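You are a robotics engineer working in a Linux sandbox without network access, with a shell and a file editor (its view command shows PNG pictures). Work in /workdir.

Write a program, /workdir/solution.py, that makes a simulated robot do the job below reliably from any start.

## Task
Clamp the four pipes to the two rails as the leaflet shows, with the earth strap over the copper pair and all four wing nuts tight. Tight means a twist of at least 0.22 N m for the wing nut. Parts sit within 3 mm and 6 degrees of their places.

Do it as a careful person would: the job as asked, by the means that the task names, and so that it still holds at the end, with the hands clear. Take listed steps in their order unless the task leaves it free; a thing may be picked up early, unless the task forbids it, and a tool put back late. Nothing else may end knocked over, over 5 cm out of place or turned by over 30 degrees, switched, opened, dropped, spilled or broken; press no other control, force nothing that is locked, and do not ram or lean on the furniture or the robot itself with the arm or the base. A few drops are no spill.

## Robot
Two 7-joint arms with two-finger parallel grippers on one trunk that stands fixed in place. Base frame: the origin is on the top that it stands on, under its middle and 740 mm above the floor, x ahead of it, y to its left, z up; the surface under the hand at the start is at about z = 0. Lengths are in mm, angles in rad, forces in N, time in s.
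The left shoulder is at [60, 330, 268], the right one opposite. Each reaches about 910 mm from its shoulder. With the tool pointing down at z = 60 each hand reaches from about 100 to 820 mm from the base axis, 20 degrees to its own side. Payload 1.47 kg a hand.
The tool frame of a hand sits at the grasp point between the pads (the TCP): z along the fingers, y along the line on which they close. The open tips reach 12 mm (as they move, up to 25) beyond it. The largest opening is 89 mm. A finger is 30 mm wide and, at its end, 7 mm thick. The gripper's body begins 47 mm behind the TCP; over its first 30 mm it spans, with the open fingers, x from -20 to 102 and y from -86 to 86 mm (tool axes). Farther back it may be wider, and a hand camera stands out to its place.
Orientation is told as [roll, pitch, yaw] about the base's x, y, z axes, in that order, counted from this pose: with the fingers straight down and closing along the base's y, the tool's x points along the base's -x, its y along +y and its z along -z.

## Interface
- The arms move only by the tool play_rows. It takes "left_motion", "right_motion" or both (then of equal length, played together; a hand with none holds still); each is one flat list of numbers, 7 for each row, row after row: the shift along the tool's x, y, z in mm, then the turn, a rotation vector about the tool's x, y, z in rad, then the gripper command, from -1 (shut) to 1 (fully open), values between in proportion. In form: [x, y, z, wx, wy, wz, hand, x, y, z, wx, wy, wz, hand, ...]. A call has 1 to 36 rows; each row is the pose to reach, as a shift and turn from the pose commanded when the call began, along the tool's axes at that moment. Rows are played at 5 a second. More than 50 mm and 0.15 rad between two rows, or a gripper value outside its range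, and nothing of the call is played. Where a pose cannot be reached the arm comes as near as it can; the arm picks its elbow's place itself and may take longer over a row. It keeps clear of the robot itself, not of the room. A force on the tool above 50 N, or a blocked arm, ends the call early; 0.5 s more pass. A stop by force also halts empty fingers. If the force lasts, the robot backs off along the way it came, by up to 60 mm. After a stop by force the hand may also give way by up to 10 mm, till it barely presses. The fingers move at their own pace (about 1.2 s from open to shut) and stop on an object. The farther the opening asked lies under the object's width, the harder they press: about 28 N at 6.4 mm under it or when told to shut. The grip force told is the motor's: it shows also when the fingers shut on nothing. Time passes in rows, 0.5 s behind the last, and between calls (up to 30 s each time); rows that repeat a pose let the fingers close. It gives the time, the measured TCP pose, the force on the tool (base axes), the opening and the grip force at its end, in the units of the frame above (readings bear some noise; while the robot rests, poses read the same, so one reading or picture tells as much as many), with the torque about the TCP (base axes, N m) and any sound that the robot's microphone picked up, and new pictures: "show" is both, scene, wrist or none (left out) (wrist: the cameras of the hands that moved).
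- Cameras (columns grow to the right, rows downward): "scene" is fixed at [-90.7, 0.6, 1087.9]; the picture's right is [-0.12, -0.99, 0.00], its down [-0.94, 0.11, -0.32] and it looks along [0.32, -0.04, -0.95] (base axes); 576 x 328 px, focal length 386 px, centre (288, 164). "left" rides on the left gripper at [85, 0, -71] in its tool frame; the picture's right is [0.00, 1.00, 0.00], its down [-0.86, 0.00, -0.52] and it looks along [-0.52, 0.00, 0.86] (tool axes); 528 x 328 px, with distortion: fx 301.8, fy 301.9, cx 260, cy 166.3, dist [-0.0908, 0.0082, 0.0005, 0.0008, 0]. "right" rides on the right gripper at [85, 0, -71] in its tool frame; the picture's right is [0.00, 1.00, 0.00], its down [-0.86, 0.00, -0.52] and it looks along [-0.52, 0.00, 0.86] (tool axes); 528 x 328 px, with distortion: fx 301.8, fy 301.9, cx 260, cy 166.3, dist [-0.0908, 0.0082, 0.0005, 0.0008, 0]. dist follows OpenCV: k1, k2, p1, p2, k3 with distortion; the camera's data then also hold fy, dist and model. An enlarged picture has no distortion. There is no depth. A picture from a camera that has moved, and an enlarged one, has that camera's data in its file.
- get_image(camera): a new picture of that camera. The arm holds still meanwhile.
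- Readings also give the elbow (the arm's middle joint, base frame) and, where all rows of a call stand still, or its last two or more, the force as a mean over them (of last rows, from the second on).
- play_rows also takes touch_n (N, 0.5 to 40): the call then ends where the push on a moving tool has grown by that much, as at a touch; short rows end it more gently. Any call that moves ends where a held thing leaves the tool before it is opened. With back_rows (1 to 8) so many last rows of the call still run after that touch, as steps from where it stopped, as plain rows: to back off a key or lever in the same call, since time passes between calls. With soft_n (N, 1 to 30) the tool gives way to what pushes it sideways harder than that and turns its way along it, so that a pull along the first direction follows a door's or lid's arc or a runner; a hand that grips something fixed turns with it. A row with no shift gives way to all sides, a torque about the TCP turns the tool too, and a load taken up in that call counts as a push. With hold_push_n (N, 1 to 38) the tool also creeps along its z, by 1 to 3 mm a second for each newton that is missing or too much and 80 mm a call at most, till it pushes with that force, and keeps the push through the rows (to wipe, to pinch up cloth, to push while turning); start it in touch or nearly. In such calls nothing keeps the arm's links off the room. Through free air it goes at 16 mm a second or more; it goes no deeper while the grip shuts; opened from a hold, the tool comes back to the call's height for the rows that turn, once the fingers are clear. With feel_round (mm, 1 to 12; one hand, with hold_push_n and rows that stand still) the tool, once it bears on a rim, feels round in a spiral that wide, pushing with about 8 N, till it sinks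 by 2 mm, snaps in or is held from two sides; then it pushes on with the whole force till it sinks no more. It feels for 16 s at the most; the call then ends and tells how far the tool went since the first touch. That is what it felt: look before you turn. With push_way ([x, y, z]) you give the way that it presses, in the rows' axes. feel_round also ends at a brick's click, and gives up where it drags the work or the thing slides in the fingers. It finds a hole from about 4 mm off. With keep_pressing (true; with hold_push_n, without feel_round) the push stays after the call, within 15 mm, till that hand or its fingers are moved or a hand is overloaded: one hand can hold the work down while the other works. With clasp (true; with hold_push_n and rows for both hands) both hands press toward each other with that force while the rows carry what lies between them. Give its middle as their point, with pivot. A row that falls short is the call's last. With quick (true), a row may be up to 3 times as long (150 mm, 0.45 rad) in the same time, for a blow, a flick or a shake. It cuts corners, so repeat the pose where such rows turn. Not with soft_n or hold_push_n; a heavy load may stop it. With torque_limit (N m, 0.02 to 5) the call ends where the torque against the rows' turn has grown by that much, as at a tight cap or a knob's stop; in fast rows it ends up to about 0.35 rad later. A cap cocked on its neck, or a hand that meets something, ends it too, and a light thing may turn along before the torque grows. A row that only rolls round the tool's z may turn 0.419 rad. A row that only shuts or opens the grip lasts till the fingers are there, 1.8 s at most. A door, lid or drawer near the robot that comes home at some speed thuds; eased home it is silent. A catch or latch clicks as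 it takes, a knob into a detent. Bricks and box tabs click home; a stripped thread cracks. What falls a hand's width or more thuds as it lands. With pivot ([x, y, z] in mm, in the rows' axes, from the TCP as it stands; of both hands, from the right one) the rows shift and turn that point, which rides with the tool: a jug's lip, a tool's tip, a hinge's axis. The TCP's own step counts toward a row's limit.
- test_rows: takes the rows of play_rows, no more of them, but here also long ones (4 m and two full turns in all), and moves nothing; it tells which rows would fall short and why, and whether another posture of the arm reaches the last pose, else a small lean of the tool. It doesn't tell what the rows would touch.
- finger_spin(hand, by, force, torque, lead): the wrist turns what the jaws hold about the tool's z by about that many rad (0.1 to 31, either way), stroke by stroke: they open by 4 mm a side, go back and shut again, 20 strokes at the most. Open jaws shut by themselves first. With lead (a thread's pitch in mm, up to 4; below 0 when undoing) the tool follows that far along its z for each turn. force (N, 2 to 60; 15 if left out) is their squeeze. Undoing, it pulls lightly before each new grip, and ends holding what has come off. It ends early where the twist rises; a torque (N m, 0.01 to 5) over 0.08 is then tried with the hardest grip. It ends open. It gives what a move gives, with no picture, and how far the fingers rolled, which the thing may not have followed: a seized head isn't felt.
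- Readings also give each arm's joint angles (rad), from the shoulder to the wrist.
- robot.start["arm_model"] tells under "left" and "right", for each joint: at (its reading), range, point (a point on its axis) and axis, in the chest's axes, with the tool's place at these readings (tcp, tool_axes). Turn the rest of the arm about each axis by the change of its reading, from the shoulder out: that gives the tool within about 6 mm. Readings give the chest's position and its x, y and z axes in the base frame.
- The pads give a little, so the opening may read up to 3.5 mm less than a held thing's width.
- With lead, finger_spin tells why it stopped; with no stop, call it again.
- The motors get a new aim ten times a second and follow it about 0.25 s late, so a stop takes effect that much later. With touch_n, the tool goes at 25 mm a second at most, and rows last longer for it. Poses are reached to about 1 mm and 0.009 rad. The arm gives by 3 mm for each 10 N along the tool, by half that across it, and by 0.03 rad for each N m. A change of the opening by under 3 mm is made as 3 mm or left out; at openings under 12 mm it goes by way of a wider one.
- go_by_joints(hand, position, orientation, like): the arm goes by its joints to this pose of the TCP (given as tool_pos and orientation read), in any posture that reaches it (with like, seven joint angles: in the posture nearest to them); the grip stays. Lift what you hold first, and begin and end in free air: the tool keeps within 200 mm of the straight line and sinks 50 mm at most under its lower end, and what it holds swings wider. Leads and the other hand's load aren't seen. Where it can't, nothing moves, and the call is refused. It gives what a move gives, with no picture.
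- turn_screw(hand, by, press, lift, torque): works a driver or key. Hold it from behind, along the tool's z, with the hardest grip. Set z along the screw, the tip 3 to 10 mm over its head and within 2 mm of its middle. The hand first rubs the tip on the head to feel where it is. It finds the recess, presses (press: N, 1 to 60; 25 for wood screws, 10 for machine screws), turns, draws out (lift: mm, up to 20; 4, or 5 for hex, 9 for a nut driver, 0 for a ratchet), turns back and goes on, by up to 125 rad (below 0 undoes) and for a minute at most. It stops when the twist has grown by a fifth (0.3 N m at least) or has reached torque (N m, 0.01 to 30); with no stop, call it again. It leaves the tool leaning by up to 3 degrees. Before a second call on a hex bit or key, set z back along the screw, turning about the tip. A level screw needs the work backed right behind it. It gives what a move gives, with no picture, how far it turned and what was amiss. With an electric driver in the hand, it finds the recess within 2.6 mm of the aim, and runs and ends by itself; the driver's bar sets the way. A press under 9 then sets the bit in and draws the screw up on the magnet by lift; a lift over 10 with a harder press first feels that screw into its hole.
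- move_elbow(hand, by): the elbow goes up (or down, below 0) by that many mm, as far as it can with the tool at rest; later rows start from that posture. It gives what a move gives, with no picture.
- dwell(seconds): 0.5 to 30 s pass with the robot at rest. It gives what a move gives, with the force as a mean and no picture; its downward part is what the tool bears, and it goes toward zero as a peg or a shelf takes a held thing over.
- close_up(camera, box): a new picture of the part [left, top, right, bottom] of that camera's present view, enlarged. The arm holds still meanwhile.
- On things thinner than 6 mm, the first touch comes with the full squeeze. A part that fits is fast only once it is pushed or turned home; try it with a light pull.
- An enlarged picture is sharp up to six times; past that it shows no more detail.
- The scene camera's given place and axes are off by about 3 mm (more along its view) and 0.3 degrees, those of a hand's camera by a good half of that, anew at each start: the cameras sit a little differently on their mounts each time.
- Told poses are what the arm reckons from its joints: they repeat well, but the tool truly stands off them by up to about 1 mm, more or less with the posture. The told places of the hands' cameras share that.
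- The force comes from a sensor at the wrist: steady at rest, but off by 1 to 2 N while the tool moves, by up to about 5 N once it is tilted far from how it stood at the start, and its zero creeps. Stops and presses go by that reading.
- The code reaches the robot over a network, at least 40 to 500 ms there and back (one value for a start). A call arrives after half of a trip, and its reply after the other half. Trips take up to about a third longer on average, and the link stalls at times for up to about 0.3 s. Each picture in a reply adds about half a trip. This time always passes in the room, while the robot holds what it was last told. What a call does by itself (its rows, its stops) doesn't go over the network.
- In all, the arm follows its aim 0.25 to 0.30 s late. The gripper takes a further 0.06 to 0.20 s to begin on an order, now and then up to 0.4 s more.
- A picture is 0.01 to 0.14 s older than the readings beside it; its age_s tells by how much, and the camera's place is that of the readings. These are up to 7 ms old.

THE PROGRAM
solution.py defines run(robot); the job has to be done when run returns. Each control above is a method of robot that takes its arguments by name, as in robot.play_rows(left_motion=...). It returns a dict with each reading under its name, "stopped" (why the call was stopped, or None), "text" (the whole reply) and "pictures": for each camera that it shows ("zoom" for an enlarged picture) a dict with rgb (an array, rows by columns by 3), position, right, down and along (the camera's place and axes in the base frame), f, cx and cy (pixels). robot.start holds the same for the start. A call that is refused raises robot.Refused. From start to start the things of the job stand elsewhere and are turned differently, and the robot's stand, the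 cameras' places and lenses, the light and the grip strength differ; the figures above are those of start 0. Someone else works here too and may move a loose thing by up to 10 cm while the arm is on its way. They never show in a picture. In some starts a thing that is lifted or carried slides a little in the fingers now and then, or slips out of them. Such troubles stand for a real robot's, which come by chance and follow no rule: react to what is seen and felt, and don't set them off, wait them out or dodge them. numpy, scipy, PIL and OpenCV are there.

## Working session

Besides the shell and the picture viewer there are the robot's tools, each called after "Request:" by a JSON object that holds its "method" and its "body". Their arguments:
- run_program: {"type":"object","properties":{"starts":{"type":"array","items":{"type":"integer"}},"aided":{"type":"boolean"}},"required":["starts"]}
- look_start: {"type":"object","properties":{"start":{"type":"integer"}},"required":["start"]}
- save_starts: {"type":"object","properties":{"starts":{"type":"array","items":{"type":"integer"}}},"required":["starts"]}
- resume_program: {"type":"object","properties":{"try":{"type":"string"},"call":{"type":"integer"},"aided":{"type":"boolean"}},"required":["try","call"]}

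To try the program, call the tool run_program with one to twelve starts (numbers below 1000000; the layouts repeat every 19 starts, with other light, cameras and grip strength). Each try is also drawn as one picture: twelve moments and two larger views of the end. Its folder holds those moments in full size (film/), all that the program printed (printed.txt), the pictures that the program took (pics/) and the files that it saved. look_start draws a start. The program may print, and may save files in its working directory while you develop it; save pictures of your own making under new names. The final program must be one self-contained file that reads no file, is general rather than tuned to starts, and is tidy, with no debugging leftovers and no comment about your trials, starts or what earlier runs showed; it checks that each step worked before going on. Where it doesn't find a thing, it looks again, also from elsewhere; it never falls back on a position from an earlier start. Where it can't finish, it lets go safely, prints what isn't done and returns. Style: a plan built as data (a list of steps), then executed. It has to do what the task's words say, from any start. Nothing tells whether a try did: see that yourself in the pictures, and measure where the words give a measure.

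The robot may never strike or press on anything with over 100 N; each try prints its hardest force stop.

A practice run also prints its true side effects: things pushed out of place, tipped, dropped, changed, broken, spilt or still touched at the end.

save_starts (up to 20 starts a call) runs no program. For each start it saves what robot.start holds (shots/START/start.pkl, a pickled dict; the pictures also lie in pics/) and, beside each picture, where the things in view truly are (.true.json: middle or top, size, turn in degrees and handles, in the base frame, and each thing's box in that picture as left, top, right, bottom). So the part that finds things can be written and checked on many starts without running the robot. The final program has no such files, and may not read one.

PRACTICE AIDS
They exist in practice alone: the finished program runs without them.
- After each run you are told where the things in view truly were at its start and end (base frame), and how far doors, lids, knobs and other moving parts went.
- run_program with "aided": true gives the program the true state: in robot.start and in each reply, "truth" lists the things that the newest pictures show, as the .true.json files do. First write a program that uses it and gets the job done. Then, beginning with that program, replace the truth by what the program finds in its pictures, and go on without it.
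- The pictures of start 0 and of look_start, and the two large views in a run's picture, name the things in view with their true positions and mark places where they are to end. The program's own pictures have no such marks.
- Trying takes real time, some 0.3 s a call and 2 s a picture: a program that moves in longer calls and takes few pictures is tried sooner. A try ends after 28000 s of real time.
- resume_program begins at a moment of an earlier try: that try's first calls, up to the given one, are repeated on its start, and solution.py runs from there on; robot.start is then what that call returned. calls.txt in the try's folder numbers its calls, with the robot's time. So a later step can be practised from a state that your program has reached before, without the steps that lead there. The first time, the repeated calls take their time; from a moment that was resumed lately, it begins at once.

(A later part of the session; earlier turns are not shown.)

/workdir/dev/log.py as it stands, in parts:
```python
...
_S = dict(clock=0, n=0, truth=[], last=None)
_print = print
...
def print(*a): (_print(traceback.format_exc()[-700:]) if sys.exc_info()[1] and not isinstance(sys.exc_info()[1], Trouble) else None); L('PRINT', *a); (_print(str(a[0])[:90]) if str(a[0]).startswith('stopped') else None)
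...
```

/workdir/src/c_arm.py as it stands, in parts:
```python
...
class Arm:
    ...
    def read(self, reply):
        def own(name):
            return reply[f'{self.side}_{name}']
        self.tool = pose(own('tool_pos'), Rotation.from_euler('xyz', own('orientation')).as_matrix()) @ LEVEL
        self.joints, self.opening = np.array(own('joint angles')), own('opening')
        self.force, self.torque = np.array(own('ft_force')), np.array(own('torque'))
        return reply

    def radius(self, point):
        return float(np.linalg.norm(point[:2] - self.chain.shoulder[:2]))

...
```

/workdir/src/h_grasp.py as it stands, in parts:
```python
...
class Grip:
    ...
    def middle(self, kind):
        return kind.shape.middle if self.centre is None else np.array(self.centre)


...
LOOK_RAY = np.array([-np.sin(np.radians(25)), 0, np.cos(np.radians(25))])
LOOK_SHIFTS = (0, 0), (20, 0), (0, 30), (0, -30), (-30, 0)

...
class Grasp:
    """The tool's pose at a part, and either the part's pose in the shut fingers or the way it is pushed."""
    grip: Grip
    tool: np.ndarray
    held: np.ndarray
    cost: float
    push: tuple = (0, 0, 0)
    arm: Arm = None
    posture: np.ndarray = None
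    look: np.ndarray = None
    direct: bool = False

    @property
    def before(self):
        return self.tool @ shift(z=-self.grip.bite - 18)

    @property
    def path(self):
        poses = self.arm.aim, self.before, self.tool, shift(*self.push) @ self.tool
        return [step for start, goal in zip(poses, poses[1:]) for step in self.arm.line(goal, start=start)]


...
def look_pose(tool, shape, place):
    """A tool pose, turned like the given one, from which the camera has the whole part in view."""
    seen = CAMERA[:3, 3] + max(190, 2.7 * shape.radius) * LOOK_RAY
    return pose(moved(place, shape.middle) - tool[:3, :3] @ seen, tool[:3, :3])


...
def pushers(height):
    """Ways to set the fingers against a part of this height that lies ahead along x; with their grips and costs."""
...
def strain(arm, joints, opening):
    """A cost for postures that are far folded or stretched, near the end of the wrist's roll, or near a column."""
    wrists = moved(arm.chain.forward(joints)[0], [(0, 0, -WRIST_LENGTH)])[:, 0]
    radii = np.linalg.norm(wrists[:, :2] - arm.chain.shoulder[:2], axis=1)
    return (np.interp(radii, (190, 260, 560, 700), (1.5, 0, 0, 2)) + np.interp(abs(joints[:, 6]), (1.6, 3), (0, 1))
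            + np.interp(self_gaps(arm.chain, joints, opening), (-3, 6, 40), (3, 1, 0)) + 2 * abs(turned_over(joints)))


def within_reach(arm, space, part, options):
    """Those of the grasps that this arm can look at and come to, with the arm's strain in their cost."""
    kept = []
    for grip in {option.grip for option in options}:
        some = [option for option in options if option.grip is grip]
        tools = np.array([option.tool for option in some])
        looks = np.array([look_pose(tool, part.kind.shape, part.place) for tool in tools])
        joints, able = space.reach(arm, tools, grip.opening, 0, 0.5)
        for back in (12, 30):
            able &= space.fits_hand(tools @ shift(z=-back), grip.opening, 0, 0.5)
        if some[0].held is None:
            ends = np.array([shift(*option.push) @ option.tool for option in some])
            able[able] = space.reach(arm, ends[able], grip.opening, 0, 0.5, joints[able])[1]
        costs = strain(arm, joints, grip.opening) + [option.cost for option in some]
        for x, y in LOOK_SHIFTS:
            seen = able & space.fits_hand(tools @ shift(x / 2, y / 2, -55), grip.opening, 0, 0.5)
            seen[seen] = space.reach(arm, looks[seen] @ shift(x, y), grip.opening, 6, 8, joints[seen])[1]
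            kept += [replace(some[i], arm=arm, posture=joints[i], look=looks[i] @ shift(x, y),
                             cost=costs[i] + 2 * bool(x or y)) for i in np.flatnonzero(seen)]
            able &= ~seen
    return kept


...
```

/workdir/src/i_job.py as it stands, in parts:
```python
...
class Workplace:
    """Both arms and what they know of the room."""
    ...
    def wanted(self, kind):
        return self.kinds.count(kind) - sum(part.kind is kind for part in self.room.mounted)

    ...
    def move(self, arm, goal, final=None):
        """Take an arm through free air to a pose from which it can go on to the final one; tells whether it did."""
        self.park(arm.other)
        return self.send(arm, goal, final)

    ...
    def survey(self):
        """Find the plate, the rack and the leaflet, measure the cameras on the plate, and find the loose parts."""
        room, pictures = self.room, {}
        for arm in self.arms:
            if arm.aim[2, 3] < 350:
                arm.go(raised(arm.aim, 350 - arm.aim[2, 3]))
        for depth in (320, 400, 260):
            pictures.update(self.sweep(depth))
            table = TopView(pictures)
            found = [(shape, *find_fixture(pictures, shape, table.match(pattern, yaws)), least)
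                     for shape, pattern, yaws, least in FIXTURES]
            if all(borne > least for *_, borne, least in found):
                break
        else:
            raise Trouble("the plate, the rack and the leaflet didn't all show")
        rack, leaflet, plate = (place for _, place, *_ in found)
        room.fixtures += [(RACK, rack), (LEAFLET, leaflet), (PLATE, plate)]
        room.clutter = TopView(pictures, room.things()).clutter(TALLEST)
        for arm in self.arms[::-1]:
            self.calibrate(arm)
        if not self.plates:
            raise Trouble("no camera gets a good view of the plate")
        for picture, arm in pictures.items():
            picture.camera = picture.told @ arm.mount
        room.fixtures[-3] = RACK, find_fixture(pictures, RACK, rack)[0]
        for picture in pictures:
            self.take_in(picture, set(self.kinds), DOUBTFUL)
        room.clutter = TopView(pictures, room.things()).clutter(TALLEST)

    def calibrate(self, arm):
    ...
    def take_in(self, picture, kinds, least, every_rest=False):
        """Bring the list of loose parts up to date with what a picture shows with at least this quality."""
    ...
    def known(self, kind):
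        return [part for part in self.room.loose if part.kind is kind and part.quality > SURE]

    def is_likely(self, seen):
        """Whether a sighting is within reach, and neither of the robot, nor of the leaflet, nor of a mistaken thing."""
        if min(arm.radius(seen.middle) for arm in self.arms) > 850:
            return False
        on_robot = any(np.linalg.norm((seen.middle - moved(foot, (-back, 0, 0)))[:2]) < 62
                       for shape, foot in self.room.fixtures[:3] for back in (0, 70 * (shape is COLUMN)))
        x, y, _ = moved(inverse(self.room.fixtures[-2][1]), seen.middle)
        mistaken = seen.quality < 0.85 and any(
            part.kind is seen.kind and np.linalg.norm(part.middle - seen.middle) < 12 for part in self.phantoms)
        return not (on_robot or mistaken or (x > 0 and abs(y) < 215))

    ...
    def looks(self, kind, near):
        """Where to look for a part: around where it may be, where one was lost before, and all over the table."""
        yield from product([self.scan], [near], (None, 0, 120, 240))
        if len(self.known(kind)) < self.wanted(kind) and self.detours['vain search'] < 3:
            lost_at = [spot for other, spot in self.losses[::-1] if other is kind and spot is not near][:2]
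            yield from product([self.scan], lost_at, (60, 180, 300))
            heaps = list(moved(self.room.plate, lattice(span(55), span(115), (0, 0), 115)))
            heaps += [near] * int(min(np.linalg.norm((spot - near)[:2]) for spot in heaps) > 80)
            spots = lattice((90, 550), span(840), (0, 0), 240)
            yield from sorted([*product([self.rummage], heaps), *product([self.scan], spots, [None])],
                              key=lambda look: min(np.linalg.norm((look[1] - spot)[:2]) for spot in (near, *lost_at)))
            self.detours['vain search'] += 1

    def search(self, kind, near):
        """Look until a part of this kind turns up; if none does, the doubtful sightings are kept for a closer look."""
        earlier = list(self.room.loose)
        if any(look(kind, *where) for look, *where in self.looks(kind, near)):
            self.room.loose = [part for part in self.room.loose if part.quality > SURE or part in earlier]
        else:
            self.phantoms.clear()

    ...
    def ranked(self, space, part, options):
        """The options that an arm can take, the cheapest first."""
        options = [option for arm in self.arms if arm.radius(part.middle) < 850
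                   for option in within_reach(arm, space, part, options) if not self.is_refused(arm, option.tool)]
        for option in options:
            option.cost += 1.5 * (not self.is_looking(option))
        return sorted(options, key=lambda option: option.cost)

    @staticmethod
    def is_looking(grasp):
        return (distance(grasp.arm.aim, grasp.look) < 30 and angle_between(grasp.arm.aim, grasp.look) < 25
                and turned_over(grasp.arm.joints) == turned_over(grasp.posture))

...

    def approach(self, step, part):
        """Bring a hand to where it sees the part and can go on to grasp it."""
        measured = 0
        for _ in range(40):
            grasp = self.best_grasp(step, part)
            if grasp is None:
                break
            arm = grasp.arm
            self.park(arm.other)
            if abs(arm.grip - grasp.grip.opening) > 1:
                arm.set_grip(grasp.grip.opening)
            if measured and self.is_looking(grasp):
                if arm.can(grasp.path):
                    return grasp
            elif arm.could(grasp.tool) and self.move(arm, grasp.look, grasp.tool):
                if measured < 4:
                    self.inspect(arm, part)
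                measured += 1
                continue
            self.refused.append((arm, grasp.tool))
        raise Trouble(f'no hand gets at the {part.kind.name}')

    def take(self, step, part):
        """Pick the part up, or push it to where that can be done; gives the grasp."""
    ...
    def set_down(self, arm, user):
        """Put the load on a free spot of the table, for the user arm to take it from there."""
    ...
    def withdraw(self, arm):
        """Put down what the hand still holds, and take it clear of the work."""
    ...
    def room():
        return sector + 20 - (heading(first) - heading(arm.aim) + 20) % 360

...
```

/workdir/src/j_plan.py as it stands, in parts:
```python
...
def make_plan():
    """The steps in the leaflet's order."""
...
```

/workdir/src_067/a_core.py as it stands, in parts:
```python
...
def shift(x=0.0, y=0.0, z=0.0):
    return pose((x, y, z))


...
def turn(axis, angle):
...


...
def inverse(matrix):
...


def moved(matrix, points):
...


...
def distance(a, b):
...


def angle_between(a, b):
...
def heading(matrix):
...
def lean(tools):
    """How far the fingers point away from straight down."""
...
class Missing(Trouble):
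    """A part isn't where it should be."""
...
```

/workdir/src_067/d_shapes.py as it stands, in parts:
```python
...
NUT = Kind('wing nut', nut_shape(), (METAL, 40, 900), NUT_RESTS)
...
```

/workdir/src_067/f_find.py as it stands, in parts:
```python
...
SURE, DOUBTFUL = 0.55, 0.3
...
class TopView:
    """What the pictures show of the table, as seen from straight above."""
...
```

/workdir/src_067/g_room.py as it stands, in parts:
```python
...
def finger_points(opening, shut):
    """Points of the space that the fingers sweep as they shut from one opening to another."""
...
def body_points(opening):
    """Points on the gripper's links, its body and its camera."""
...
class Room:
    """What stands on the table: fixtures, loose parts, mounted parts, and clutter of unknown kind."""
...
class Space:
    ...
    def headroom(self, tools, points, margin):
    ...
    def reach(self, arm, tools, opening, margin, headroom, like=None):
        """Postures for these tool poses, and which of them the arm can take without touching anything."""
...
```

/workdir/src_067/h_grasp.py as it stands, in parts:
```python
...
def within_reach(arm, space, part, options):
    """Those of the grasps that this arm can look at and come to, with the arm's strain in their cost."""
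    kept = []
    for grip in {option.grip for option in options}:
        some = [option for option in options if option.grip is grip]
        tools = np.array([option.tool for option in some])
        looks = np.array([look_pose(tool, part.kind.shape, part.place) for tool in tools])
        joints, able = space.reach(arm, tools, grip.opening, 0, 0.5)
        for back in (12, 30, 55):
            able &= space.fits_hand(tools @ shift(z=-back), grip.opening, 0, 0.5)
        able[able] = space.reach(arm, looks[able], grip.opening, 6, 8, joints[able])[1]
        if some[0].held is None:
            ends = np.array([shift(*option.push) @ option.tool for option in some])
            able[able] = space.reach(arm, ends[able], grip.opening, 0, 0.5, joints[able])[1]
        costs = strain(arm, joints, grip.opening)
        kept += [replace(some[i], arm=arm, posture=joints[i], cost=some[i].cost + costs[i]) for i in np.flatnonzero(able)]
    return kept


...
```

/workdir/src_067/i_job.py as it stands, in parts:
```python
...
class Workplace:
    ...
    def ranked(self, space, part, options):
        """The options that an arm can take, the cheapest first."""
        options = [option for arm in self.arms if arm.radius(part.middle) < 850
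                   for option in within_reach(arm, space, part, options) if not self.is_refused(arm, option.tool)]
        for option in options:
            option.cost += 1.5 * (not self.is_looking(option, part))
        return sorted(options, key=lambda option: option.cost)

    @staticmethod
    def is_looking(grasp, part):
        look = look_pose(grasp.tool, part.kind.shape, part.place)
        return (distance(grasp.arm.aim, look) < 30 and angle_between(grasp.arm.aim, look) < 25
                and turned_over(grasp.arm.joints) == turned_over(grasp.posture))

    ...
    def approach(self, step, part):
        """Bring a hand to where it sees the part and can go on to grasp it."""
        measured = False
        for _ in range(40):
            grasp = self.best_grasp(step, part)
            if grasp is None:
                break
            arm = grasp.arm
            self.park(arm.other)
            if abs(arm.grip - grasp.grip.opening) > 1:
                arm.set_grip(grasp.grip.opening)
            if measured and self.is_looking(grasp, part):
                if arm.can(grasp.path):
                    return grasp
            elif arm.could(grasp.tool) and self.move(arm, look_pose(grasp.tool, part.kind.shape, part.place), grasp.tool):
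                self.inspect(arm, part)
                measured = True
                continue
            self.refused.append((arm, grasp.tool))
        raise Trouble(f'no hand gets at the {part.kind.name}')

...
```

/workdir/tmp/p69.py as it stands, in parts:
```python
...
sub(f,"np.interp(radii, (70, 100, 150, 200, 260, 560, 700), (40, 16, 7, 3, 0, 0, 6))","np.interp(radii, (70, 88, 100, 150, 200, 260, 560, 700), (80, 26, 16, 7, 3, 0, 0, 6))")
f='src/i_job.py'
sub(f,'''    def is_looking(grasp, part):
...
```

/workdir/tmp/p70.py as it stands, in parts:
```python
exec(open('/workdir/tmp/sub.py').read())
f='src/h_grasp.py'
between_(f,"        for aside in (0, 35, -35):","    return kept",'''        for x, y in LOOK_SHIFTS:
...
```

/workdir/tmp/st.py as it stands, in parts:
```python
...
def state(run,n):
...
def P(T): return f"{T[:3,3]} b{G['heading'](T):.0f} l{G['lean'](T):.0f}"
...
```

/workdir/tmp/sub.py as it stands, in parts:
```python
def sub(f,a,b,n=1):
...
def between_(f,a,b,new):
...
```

```bash
cd /workdir/tmp && cat > t152f.py <<'EOF'
from st import *
for run in ('067_start152','064_start133'):
  place,plan=state(run,20)
  part=max([p for p in place.room.loose if p.kind is NUT],key=lambda p:p.quality)
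  space=place.room.space(without=part)
  corners = moved(part.place, part.kind.shape.points[::2]); bottom, height = corners[:, 2].min(), np.ptp(corners[:, 2])
  lengths=np.arange(0,191,10)
  for bearing in heading(part.place)+np.array([-90,-75]):
    frame = shift(*part.middle[:2]) @ turn('z', bearing); slides = lengths[:, None] * frame[:3, 0]
    rear = frame @ shift(moved(inverse(frame), corners)[:, 0].min(), 0, bottom)
    for grip,setting,cost in pushers(height):
        tool=rear@setting
        if grip.width==0 and 29<lean(tool)<35 and 100<heading(tool)<135:
            path = np.array([shift(*slide) @ tool for slide in slides])
            print(run[-3:],round(bearing),P(tool),space.headroom(path,finger_points(0,0),2).round(0)[:8],space.headroom(path, body_points(0), 6).round(0)[:12])
  c=place.room.clutter; i=((np.array([0,-200])-TopView.CORNER)/TopView.CELL).astype(int)
  print(TopView.CELL); print(c[i[0]-18:i[0]+20:2,i[1]-16:i[1]+36:2].astype(int))
EOF
python3 t152f.py
```

```text
152 27 [  -2.2 -248.    30.3] b117 l30 [2. 2. 2. 2. 2. 2. 2. 2.] [ 4. 34. 37. 37. 37. 37. 37. 37. 37. 37. 37. 37.]
152 27 [  -4.1 -244.4   30.3] b117 l30 [2. 2. 2. 2. 2. 2. 2. 2.] [ 4. 31. 37. 37. 37. 37. 37. 37. 37. 37. 37. 37.]
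152 27 [   2.  -256.2   30.3] b117 l30 [2. 2. 2. 2. 2. 2. 2. 2.] [-269. -269. -269. -269. -269. -269. -269. -269. -269. -269. -231. -231.]
152 27 [   3.8 -259.8   30.3] b117 l30 [2. 2. 2. 2. 2. 2. 2. 2.] [-269. -269. -269. -269. -269. -269. -269. -269. -269. -269. -269. -231.]
152 27 [  -4.9 -251.    31.1] b109 l33 [2. 2. 2. 2. 2. 2. 2. 2.] [-2. 14. 30. 34. 34. 34. 34. 34. 34. 34. 34. 34.]
152 27 [  -6.7 -247.5   31.1] b109 l33 [2. 2. 2. 2. 2. 2. 2. 2.] [-2. 11. 27. 34. 34. 34. 34. 34. 34. 34. 34. 34.]
152 27 [  -2.  -256.6   31.1] b126 l33 [2. 2. 2. 2. 2. 2. 2. 2.] [-265. -268. -271. -274. -277. -280. -283. -283. -283. -283. -283. -263.]
152 27 [  -0.2 -260.1   31.1] b126 l33 [2. 2. 2. 2. 2. 2. 2. 2.] [-268. -271. -274. -277. -280. -283. -283. -283. -283. -283. -283. -263.]
152 42 [   0.7 -255.8   30.3] b132 l30 [2. 2. 2. 2. 2. 2. 2. 2.] [-1. -1. -0.  7. 31. 37. 37. 37. 37. 37. 37. 37.]
152 42 [  -1.9 -252.8   30.3] b132 l30 [2. 2. 2. 2. 2. 2. 2. 2.] [-1. -1. -0.  4. 21. 37. 37. 37. 37. 37. 37. 37.]
152 42 [   7.  -262.7   30.3] b132 l30 [2. 2. 2. 2. 2. 2. 2. 2.] [-269. -269. -269. -269. -269. -269. -269. -269. -269. -231. -231.   61.]
152 42 [   9.7 -265.7   30.3] b132 l30 [2. 2. 2. 2. 2. 2. 2. 2.] [-269. -269. -269. -269. -269. -269. -269. -269. -269. -231. -231.   61.]
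152 42 [  -1.  -259.5   31.1] b124 l33 [2. 2. 2. 2. 2. 2. 2. 2.] [-4. -4. -3.  1. 14. 24. 34. 34. 34. 34. 34. 34.]
152 42 [  -3.7 -256.5   31.1] b124 l33 [2. 2. 2. 2. 2. 2. 2. 2.] [-4. -4. -4. -2. 11. 24. 34. 34. 34. 34. 34. 34.]
4
[[0 0 0 0 0 0 0 0 0 0 0 0 0 0 0 0 0 0 0 0 0 0 0 0 0 0]
 [0 0 0 0 0 0 0 0 0 0 0 0 0 0 0 0 0 0 0 0 0 0 0 0 0 0]
 [0 0 0 0 0 0 0 0 0 0 0 0 0 0 0 0 0 0 0 0 0 0 0 0 0 0]
 [0 0 0 0 0 0 0 0 0 0 0 0 0 0 0 0 0 0 0 0 0 0 0 0 0 0]
 [0 0 0 0 0 0 0 0 0 0 0 0 0 0 0 0 0 0 0 0 0 0 0 0 0 0]
 [0 0 0 0 0 0 0 0 0 0 0 0 0 0 0 0 0 0 0 0 0 0 0 0 0 0]
 [0 0 0 0 0 0 0 0 0 0 0 0 0 0 0 0 0 0 0 0 0 0 0 0 0 0]
 [0 0 0 0 0 0 0 0 0 0 0 0 0 0 0 0 0 0 0 0 0 0 0 0 0 0]
 [0 0 0 0 0 0 0 0 0 0 0 0 0 0 0 0 0 0 0 0 0 0 0 0 0 0]
 [0 0 0 0 0 0 0 0 0 0 0 0 0 0 0 0 0 0 0 0 0 0 0 0 0 0]
 [0 0 0 0 0 0 0 0 0 0 0 0 0 0 0 0 0 0 0 0 0 0 0 0 0 0]
 [0 0 0 0 0 0 0 0 0 0 0 0 0 0 0 0 0 0 0 0 0 0 0 0 0 0]
 [0 0 0 0 0 0 0 0 0 0 0 0 0 0 0 0 0 0 0 0 0 0 0 0 0 0]
 [0 0 0 0 0 0 0 0 0 0 0 0 0 0 0 0 0 0 0 0 0 0 0 0 0 0]
 [0 0 0 0 0 0 0 0 0 0 0 0 0 0 0 0 0 0 0 0 0 0 0 0 0 0]
 [0 0 0 0 0 0 0 0 0 0 0 0 0 0 0 0 0 0 0 0 0 0 0 0 0 0]
 [0 0 0 0 0 0 0 0 0 0 0 0 0 0 0 0 0 0 0 0 0 0 0 0 0 0]
 [0 0 0 0 0 0 0 0 0 0 0 0 0 0 0 0 0 0 0 0 0 0 0 0 0 0]
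 [0 0 0 0 0 0 0 0 0 0 0 0 0 0 0 0 0 0 0 0 0 0 0 0 0 0]]
133 26 [   0.3 -246.    30.3] b116 l30 [2. 2. 2. 2. 2. 2. 2. 2.] [37. 37. 37. 37. 37. 37. 37. 37. 37. 37. 37. 37.]
133 26 [  -1.5 -242.5   30.3] b116 l30 [2. 2. 2. 2. 2. 2. 2. 2.] [37. 37. 37. 37. 37. 37. 37. 37. 37. 37. 37. 37.]
133 26 [   4.4 -254.4   30.3] b116 l30 [2. 2. 2. 2. 2. 2. 2. 2.] [-269. -269. -269. -269. -269. -269. -269. -269. -269. -269. -231. -231.]
133 26 [   6.2 -258.    30.3] b116 l30 [2. 2. 2. 2. 2. 2. 2. 2.] [-269. -269. -269. -269. -269. -269. -269. -269. -269. -269. -269. -231.]
133 26 [  -2.4 -249.1   31.1] b108 l33 [2. 2. 2. 2. 2. 2. 2. 2.] [34. 34. 34. 34. 34. 34. 34. 34. 34. 34. 34. 34.]
133 26 [  -4.2 -245.5   31.1] b108 l33 [2. 2. 2. 2. 2. 2. 2. 2.] [34. 34. 34. 34. 34. 34. 34. 34. 34. 34. 34. 34.]
133 26 [   0.4 -254.7   31.1] b125 l33 [2. 2. 2. 2. 2. 2. 2. 2.] [-265. -268. -271. -274. -277. -280. -283. -283. -283. -283. -263. -263.]
133 26 [   2.2 -258.2   31.1] b125 l33 [2. 2. 2. 2. 2. 2. 2. 2.] [-268. -271. -274. -277. -280. -280. -283. -283. -283. -283. -283. -263.]
133 41 [   3.2 -253.9   30.3] b131 l30 [2. 2. 2. 2. 2. 2. 2. 2.] [37. 37. 37. 37. 37. 37. 37. 37. 37. 37. 37. 37.]
133 41 [   0.5 -250.9   30.3] b131 l30 [2. 2. 2. 2. 2. 2. 2. 2.] [37. 37. 37. 37. 37. 37. 37. 37. 37. 37. 37. 37.]
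133 41 [   9.3 -260.9   30.3] b131 l30 [2. 2. 2. 2. 2. 2. 2. 2.] [-269. -269. -269. -269. -269. -269. -269. -269. -269. -231. -231.   61.]
133 41 [  12.  -263.9   30.3] b131 l30 [2. 2. 2. 2. 2. 2. 2. 2.] [-269. -269. -269. -269. -269. -269. -269. -269. -269. -231. -231.   61.]
133 41 [   1.4 -257.6   31.1] b123 l33 [2. 2. 2. 2. 2. 2. 2. 2.] [34. 34. 34. 34. 34. 34. 34. 34. 34. 34. 34. 34.]
133 41 [  -1.3 -254.6   31.1] b123 l33 [2. 2. 2. 2. 2. 2. 2. 2.] [34. 34. 34. 34. 34. 34. 34. 34. 34. 34. 34. 34.]
4
[[0 0 0 0 0 0 0 0 0 0 0 0 0 0 0 0 0 0 0 0 0 0 0 0 0 0]
 [0 0 0 0 0 0 0 0 0 0 0 0 0 0 0 0 0 0 0 0 0 0 0 0 0 0]
 [0 0 0 0 0 0 0 0 0 0 0 0 0 0 0 0 0 0 0 0 0 0 0 0 0 0]
 [0 0 0 0 0 0 0 0 0 0 0 0 0 0 0 0 0 0 0 0 0 0 0 0 0 0]
 [0 0 0 0 0 0 0 0 0 0 0 0 0 0 0 0 0 0 0 0 0 0 0 0 0 0]
 [0 0 0 0 0 0 0 0 0 0 0 0 0 0 0 0 0 0 0 0 0 0 0 0 0 0]
 [0 0 0 0 0 0 0 0 0 0 0 0 0 0 0 0 0 0 0 0 0 0 0 0 0 0]
 [0 0 0 0 0 0 0 0 0 0 0 0 0 0 0 0 0 0 0 0 0 0 0 0 0 0]
 [0 0 0 0 0 0 0 0 0 0 0 0 0 0 0 0 0 0 0 0 0 0 0 0 0 0]
 [0 0 0 0 0 0 0 0 0 0 0 0 0 0 0 0 0 0 0 0 0 0 0 0 0 0]
 [0 0 0 0 0 0 0 0 0 0 0 0 0 0 0 0 0 0 0 0 0 0 0 0 0 0]
 [0 0 0 0 0 0 0 0 0 0 0 0 0 0 0 0 0 0 0 0 0 0 0 0 0 0]
 [0 0 0 0 0 0 0 0 0 0 0 0 0 0 0 0 0 0 0 0 0 0 0 0 0 0]
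 [0 0 0 0 0 0 0 0 0 0 0 0 0 0 0 0 0 0 0 0 0 0 0 0 0 0]
 [0 0 0 0 0 0 0 0 0 0 0 0 0 0 0 0 0 0 0 0 0 0 0 0 0 0]
 [0 0 0 0 0 0 0 0 0 0 0 0 0 0 0 0 0 0 0 0 0 0 0 0 0 0]
 [0 0 0 0 0 0 0 0 0 0 0 0 0 0 0 0 0 0 0 0 0 0 0 0 0 0]
 [0 0 0 0 0 0 0 0 0 0 0 0 0 0 0 0 0 0 0 0 0 0 0 0 0 0]
 [0 0 0 0 0 0 0 0 0 0 0 0 0 0 0 0 0 0 0 0 0 0 0 0 0 0]]
```

```bash
cd /workdir/tmp && cat > t152g.py <<'EOF'
from st import *
for run in ('067_start152','064_start133'):
  place,plan=state(run,20)
  print([(p.kind.name,p.middle.round().tolist(),round(p.quality,2)) for p in place.room.loose if abs(p.middle[1]+200)<200])
  h=place.room.space().layers[0]
  im=cv2.applyColorMap(np.clip(np.sqrt(h)*14,0,255).astype(np.uint8),cv2.COLORMAP_JET)
  print(Room.CORNER,Room.CELL,h.shape)
  i0=int((-200-Room.CORNER[0])/Room.CELL); j0=int((-500-Room.CORNER[1])/Room.CELL)
  cv2.imwrite(f'h_{run[-3:]}.png',cv2.resize(im[max(0,i0):i0+250,j0:j0+300][::-1,::-1],None,fx=2,fy=2,interpolation=0))
cv2.imwrite('a.png',np.hstack([cv2.imread('h_152.png'),cv2.imread('h_133.png')]))
EOF
python3 t152g.py; grep -n "def clutter" -A32 ../src/f_find.py
```

```text
[('wing nut', [27.0, -238.0, 7.0], np.float64(0.91)), ('waste pipe', [-92.0, -155.0, 22.0], np.float64(0.31))]
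[ -120 -1100] 2.0 (450, 1100)
[('wing nut', [566.0, -167.0, 7.0], np.float64(0.32)), ('wing nut', [30.0, -236.0, 7.0], np.float64(0.91))]
[ -120 -1100] 2.0 (450, 1100)
233:    def clutter(self, tallest):
234-        """Heights to reckon with where the mat didn't show: the wider a patch, the taller the thing may be."""
235-        strange = grown(grown(grown((self.shares.sum(2) > 0) & ~self.bare, -1), 4), -3)
236-        strange[:(130 - self.CORNER[0]) // self.CELL] = False
237-        depth = cv2.distanceTransform(strange.astype(np.uint8), cv2.DIST_L2, 3) * self.CELL
238-        return np.minimum(tallest, 20 + 3 * depth) * strange
239-
240-    def match(self, pattern, yaws):
241-        """The pose at which a pattern scores most; its entries are (layer, xs, ys, weight) of rectangles."""
242-        total = self.shares.sum(2) + 1e-6
243-        layers = {'mat': self.bare, 'wood': self.shares[..., COPPER] / total, 'bright': self.brightness / total,
244-                  'grey': (self.shares[..., DARK] + self.shares[..., METAL]) / total, 'red': self.shares[..., RED] / total}
245-        best = -np.inf, None
246-        for yaw in yaws:
247-            kernels = {name: np.zeros((121, 121), np.float32) for name, *_ in pattern}
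248-            for name, xs, ys, weight in pattern:
249-                corners = moved(turn('z', yaw), rectangle(xs, ys, 0))[:, 1::-1] / self.CELL + 60
250-                patch = cv2.fillPoly(np.zeros((121, 121), np.float32), [np.round(corners).astype(np.int32)], 1)
251-                kernels[name] += patch * weight / patch.sum()
252-            score = sum(cv2.filter2D(layers[name].astype(np.float32), -1, kernel, borderType=cv2.BORDER_CONSTANT)
253-                        for name, kernel in kernels.items())
254-            cell = np.array(np.unravel_index(score.argmax(), score.shape))
255-            if score.max() > best[0]:
256-                best = score.max(), shift(*(cell * self.CELL + self.CORNER)) @ turn('z', yaw)
257-        return best[1]
258-
259-
260-def surround(half_x, half_y, weight):
261-    return [('mat', xs, ys, weight / 4) for xs, ys in (
262-        ((half_x + 4, half_x + 20), span(half_y)), ((-half_x - 20, -half_x - 4), span(half_y)),
263-        (span(half_x), (half_y + 4, half_y + 20)), (span(half_x), (-half_y - 20, -half_y - 4)))]
264-
265-
```

View /workdir/tmp/a.png

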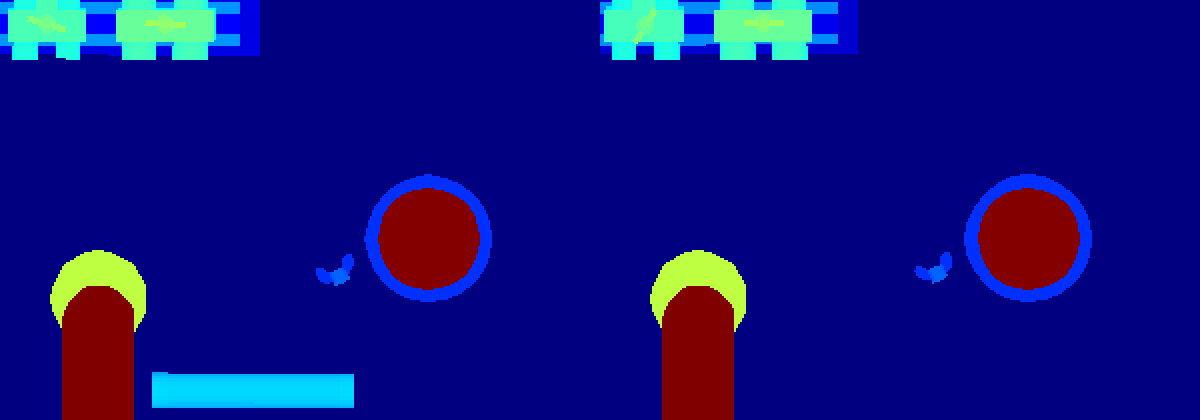

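```bash
cd /workdir && cat > tmp/p71.py <<'EOF'
exec(open('/workdir/tmp/sub.py').read())
f='src/h_grasp.py'
sub(f,'''    look: np.ndarray = None
''','')
between_(f,"        costs = strain(arm, joints, grip.opening) + [option.cost","    return kept",'''        costs = strain(arm, joints, grip.opening) + [option.cost for option in some]
        for offset in LOOK_SHIFTS:
            seen = able.copy()
            seen[able] = space.reach(arm, looks[able] @ shift(*offset), grip.opening, 6, 8, joints[able])[1]
            kept += [replace(some[i], arm=arm, posture=joints[i], cost=costs[i] + 2 * any(offset)) for i in np.flatnonzero(seen)]
            able &= ~seen
''')
sub(f,"        for back in (12, 30):","        for back in (12, 30, 55):")
sub(f,"LOOK_SHIFTS = (0, 0), (20, 0), (0, 30), (0, -30), (-30, 0)","LOOK_SHIFTS = (0, 0, 0), (-15, 0, 22), (20, 0, 0), (0, 22, 15), (0, -22, 15)")
f='src/i_job.py'
sub(f,'''    def is_looking(grasp):
        return (distance(grasp.arm.aim, grasp.look) < 30 and angle_between(grasp.arm.aim, grasp.look) < 25
''','''    def is_looking(grasp, part):
        look = look_pose(grasp.tool, part.kind.shape, part.place)
        return (distance(grasp.arm.aim, look) < 32 and angle_between(grasp.arm.aim, look) < 25
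''')
sub(f,"self.is_looking(option)","self.is_looking(option, part)")
sub(f,"self.is_looking(grasp):","self.is_looking(grasp, part):")
sub(f,"self.move(arm, grasp.look, grasp.tool)","self.look_at(grasp, part)")
sub(f,'''    def approach(self, step, part):
''','''    def look_at(self, grasp, part):
        """Take the hand, turned as for the grasp, to where it sees the part; tells whether it got there."""
        looks = np.array([look_pose(grasp.tool, part.kind.shape, part.place) @ shift(*offset) for offset in LOOK_SHIFTS])
        postures = np.tile(grasp.posture, (len(looks), 1))
        able = self.room.space(without=part).reach(grasp.arm, looks, grasp.grip.opening, 6, 8, postures)[1]
        return any(self.move(grasp.arm, look, grasp.tool) for look in looks[able][:3])

    def approach(self, step, part):
''')
sub(f,'''            self.take_in(picture, set(self.kinds), DOUBTFUL)
''','''            self.take_in(picture, set(self.kinds), DOUBTFUL)
        room.loose = [part for part in room.loose if part.quality > SURE or self.is_lacking(part.kind)]
''')
sub(f,'''    def is_likely(self, seen):
''','''    def is_lacking(self, kind):
        return len(self.known(kind)) < self.wanted(kind)

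    def is_likely(self, seen):
''')
sub(f,"        if len(self.known(kind)) < self.wanted(kind) and self.detours","        if self.is_lacking(kind) and self.detours")
EOF
python3 tmp/p71.py; cd tmp;  time OMP_NUM_THREADS=1 python3 cmpg.py > cg_b.txt; diff cg_a.txt cg_b.txt | grep '^[<>]' | cut -c1-130
cat > ../dev/e22.py <<'EOF'

# only the parts that lie near a column are fetched and put on a free spot
def _run(robot):
    plan=make_plan(); place=Workplace(robot,[s.kind for s in plan if s.fetch]); place.survey()
    hard=[(p.kind,p.middle) for p in place.room.loose if p.quality>SURE and min(a.radius(p.middle) for a in place.arms)<132]
    for kind,at in hard:
        step=next(s for s in plan if s.kind is kind)
        others=[p.middle for p in place.known(kind) if np.linalg.norm(p.middle-at)>12]
        place.refused,place.detours,missing,t0=[],Counter(),None,_S['clock']
        for n in range(8):
            try:
                if missing: m,missing=missing,None; place.search(m.kind,m.near)
                arm=next((a for a in place.arms if a.load),None)
                if not arm:
                    mine=[p for p in place.known(kind) if not any(np.linalg.norm(p.middle-o)<12 for o in others)]
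                    if not mine: raise Missing('lost',kind,at)
                    if min(a.radius(mine[0].middle) for a in place.arms)>170: break
                    arm=place.take(step,mine[0]).arm
                if arm.load: place.set_down(arm,arm); break
            except Trouble as t:
                print('trouble',t); missing=t if isinstance(t,Missing) else None
        else: n='FAILED'
        print('RESULT',kind.name,at.round(),n,round(_S['clock']-t0)); _print('RESULT',kind.name,at[:2].round(),n,round(_S['clock']-t0))
    for arm in place.arms: place.withdraw(arm)
EOF
cd ..; tmp/mk.sh log e22
```

```text
< 133 L0 s14 wing nut [  30. -236.] r98: r w32 b158 l45 push [0 0] c27.3
> 133 L0 s14 wing nut [  30. -236.] r98: r w0 b108 l33 push [166.  82.] c26.1
< 134 L1 s4 wing nut [159. 306.] r102: l w21 b-9 l20 push [0 0] c32.0
> 134 L1 s4 wing nut [159. 306.] r102: l w32 b33 l20 push [0 0] c30.8
< 137 L4 s14 wing nut [ 77. 222.] r109: r w32 b-47 l20 push [0 0] c26.2
> 137 L4 s14 wing nut [ 77. 222.] r109: r w32 b-47 l10 push [0 0] c26.1
< 141 L8 s14 wing nut [  92. -441.] r115: r w39 b-123 l45 push [0 0] c18.4
< 141 L8 s14 wing nut [  40. -229.] r103: r w0 b105 l33 push [143.  61.] c28.0
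> 141 L8 s14 wing nut [  92. -441.] r115: r w39 b-123 l10 push [0 0] c18.2
> 141 L8 s14 wing nut [  40. -229.] r103: r w0 b105 l33 push [143.  61.] c24.8
< 142 L9 s4 wing nut [127. 245.] r108: r w39 b-74 l20 push [0 0] c21.4
> 142 L9 s4 wing nut [127. 245.] r108: r w39 b-74 l10 push [0 0] c21.4
< 146 L13 s4 wing nut [176. 301.] r119: l w39 b28 l20 push [0 0] c24.4
> 146 L13 s4 wing nut [176. 301.] r119: l w15 b73 l30 push [ -56. -187.] c23.0
< 151 L18 s14 wing nut [  35. -463.] r136: r w15 b-51 l33 push [ 111. -135.] c20.5
< 151 L18 s14 wing nut [ 117. -445.] r128: r w0 b-101 l45 push [182. -35.] c20.9
> 151 L18 s14 wing nut [  35. -463.] r136: r w0 b-126 l30 push [ 158. -114.] c19.3
> 151 L18 s14 wing nut [ 117. -445.] r128: r w0 b-86 l30 push [194.  14.] c19.8
< 152 L0 s14 wing nut [  27. -238.] r98: r w0 b94 l33 push [191.  41.] c29.6
> 152 L0 s14 wing nut [  27. -238.] r98: r w0 b132 l15 push [145. 131.] c27.4
2655 solution.py
real	0m49.122s
user	1m35.192s
sys	0m0.284s
```

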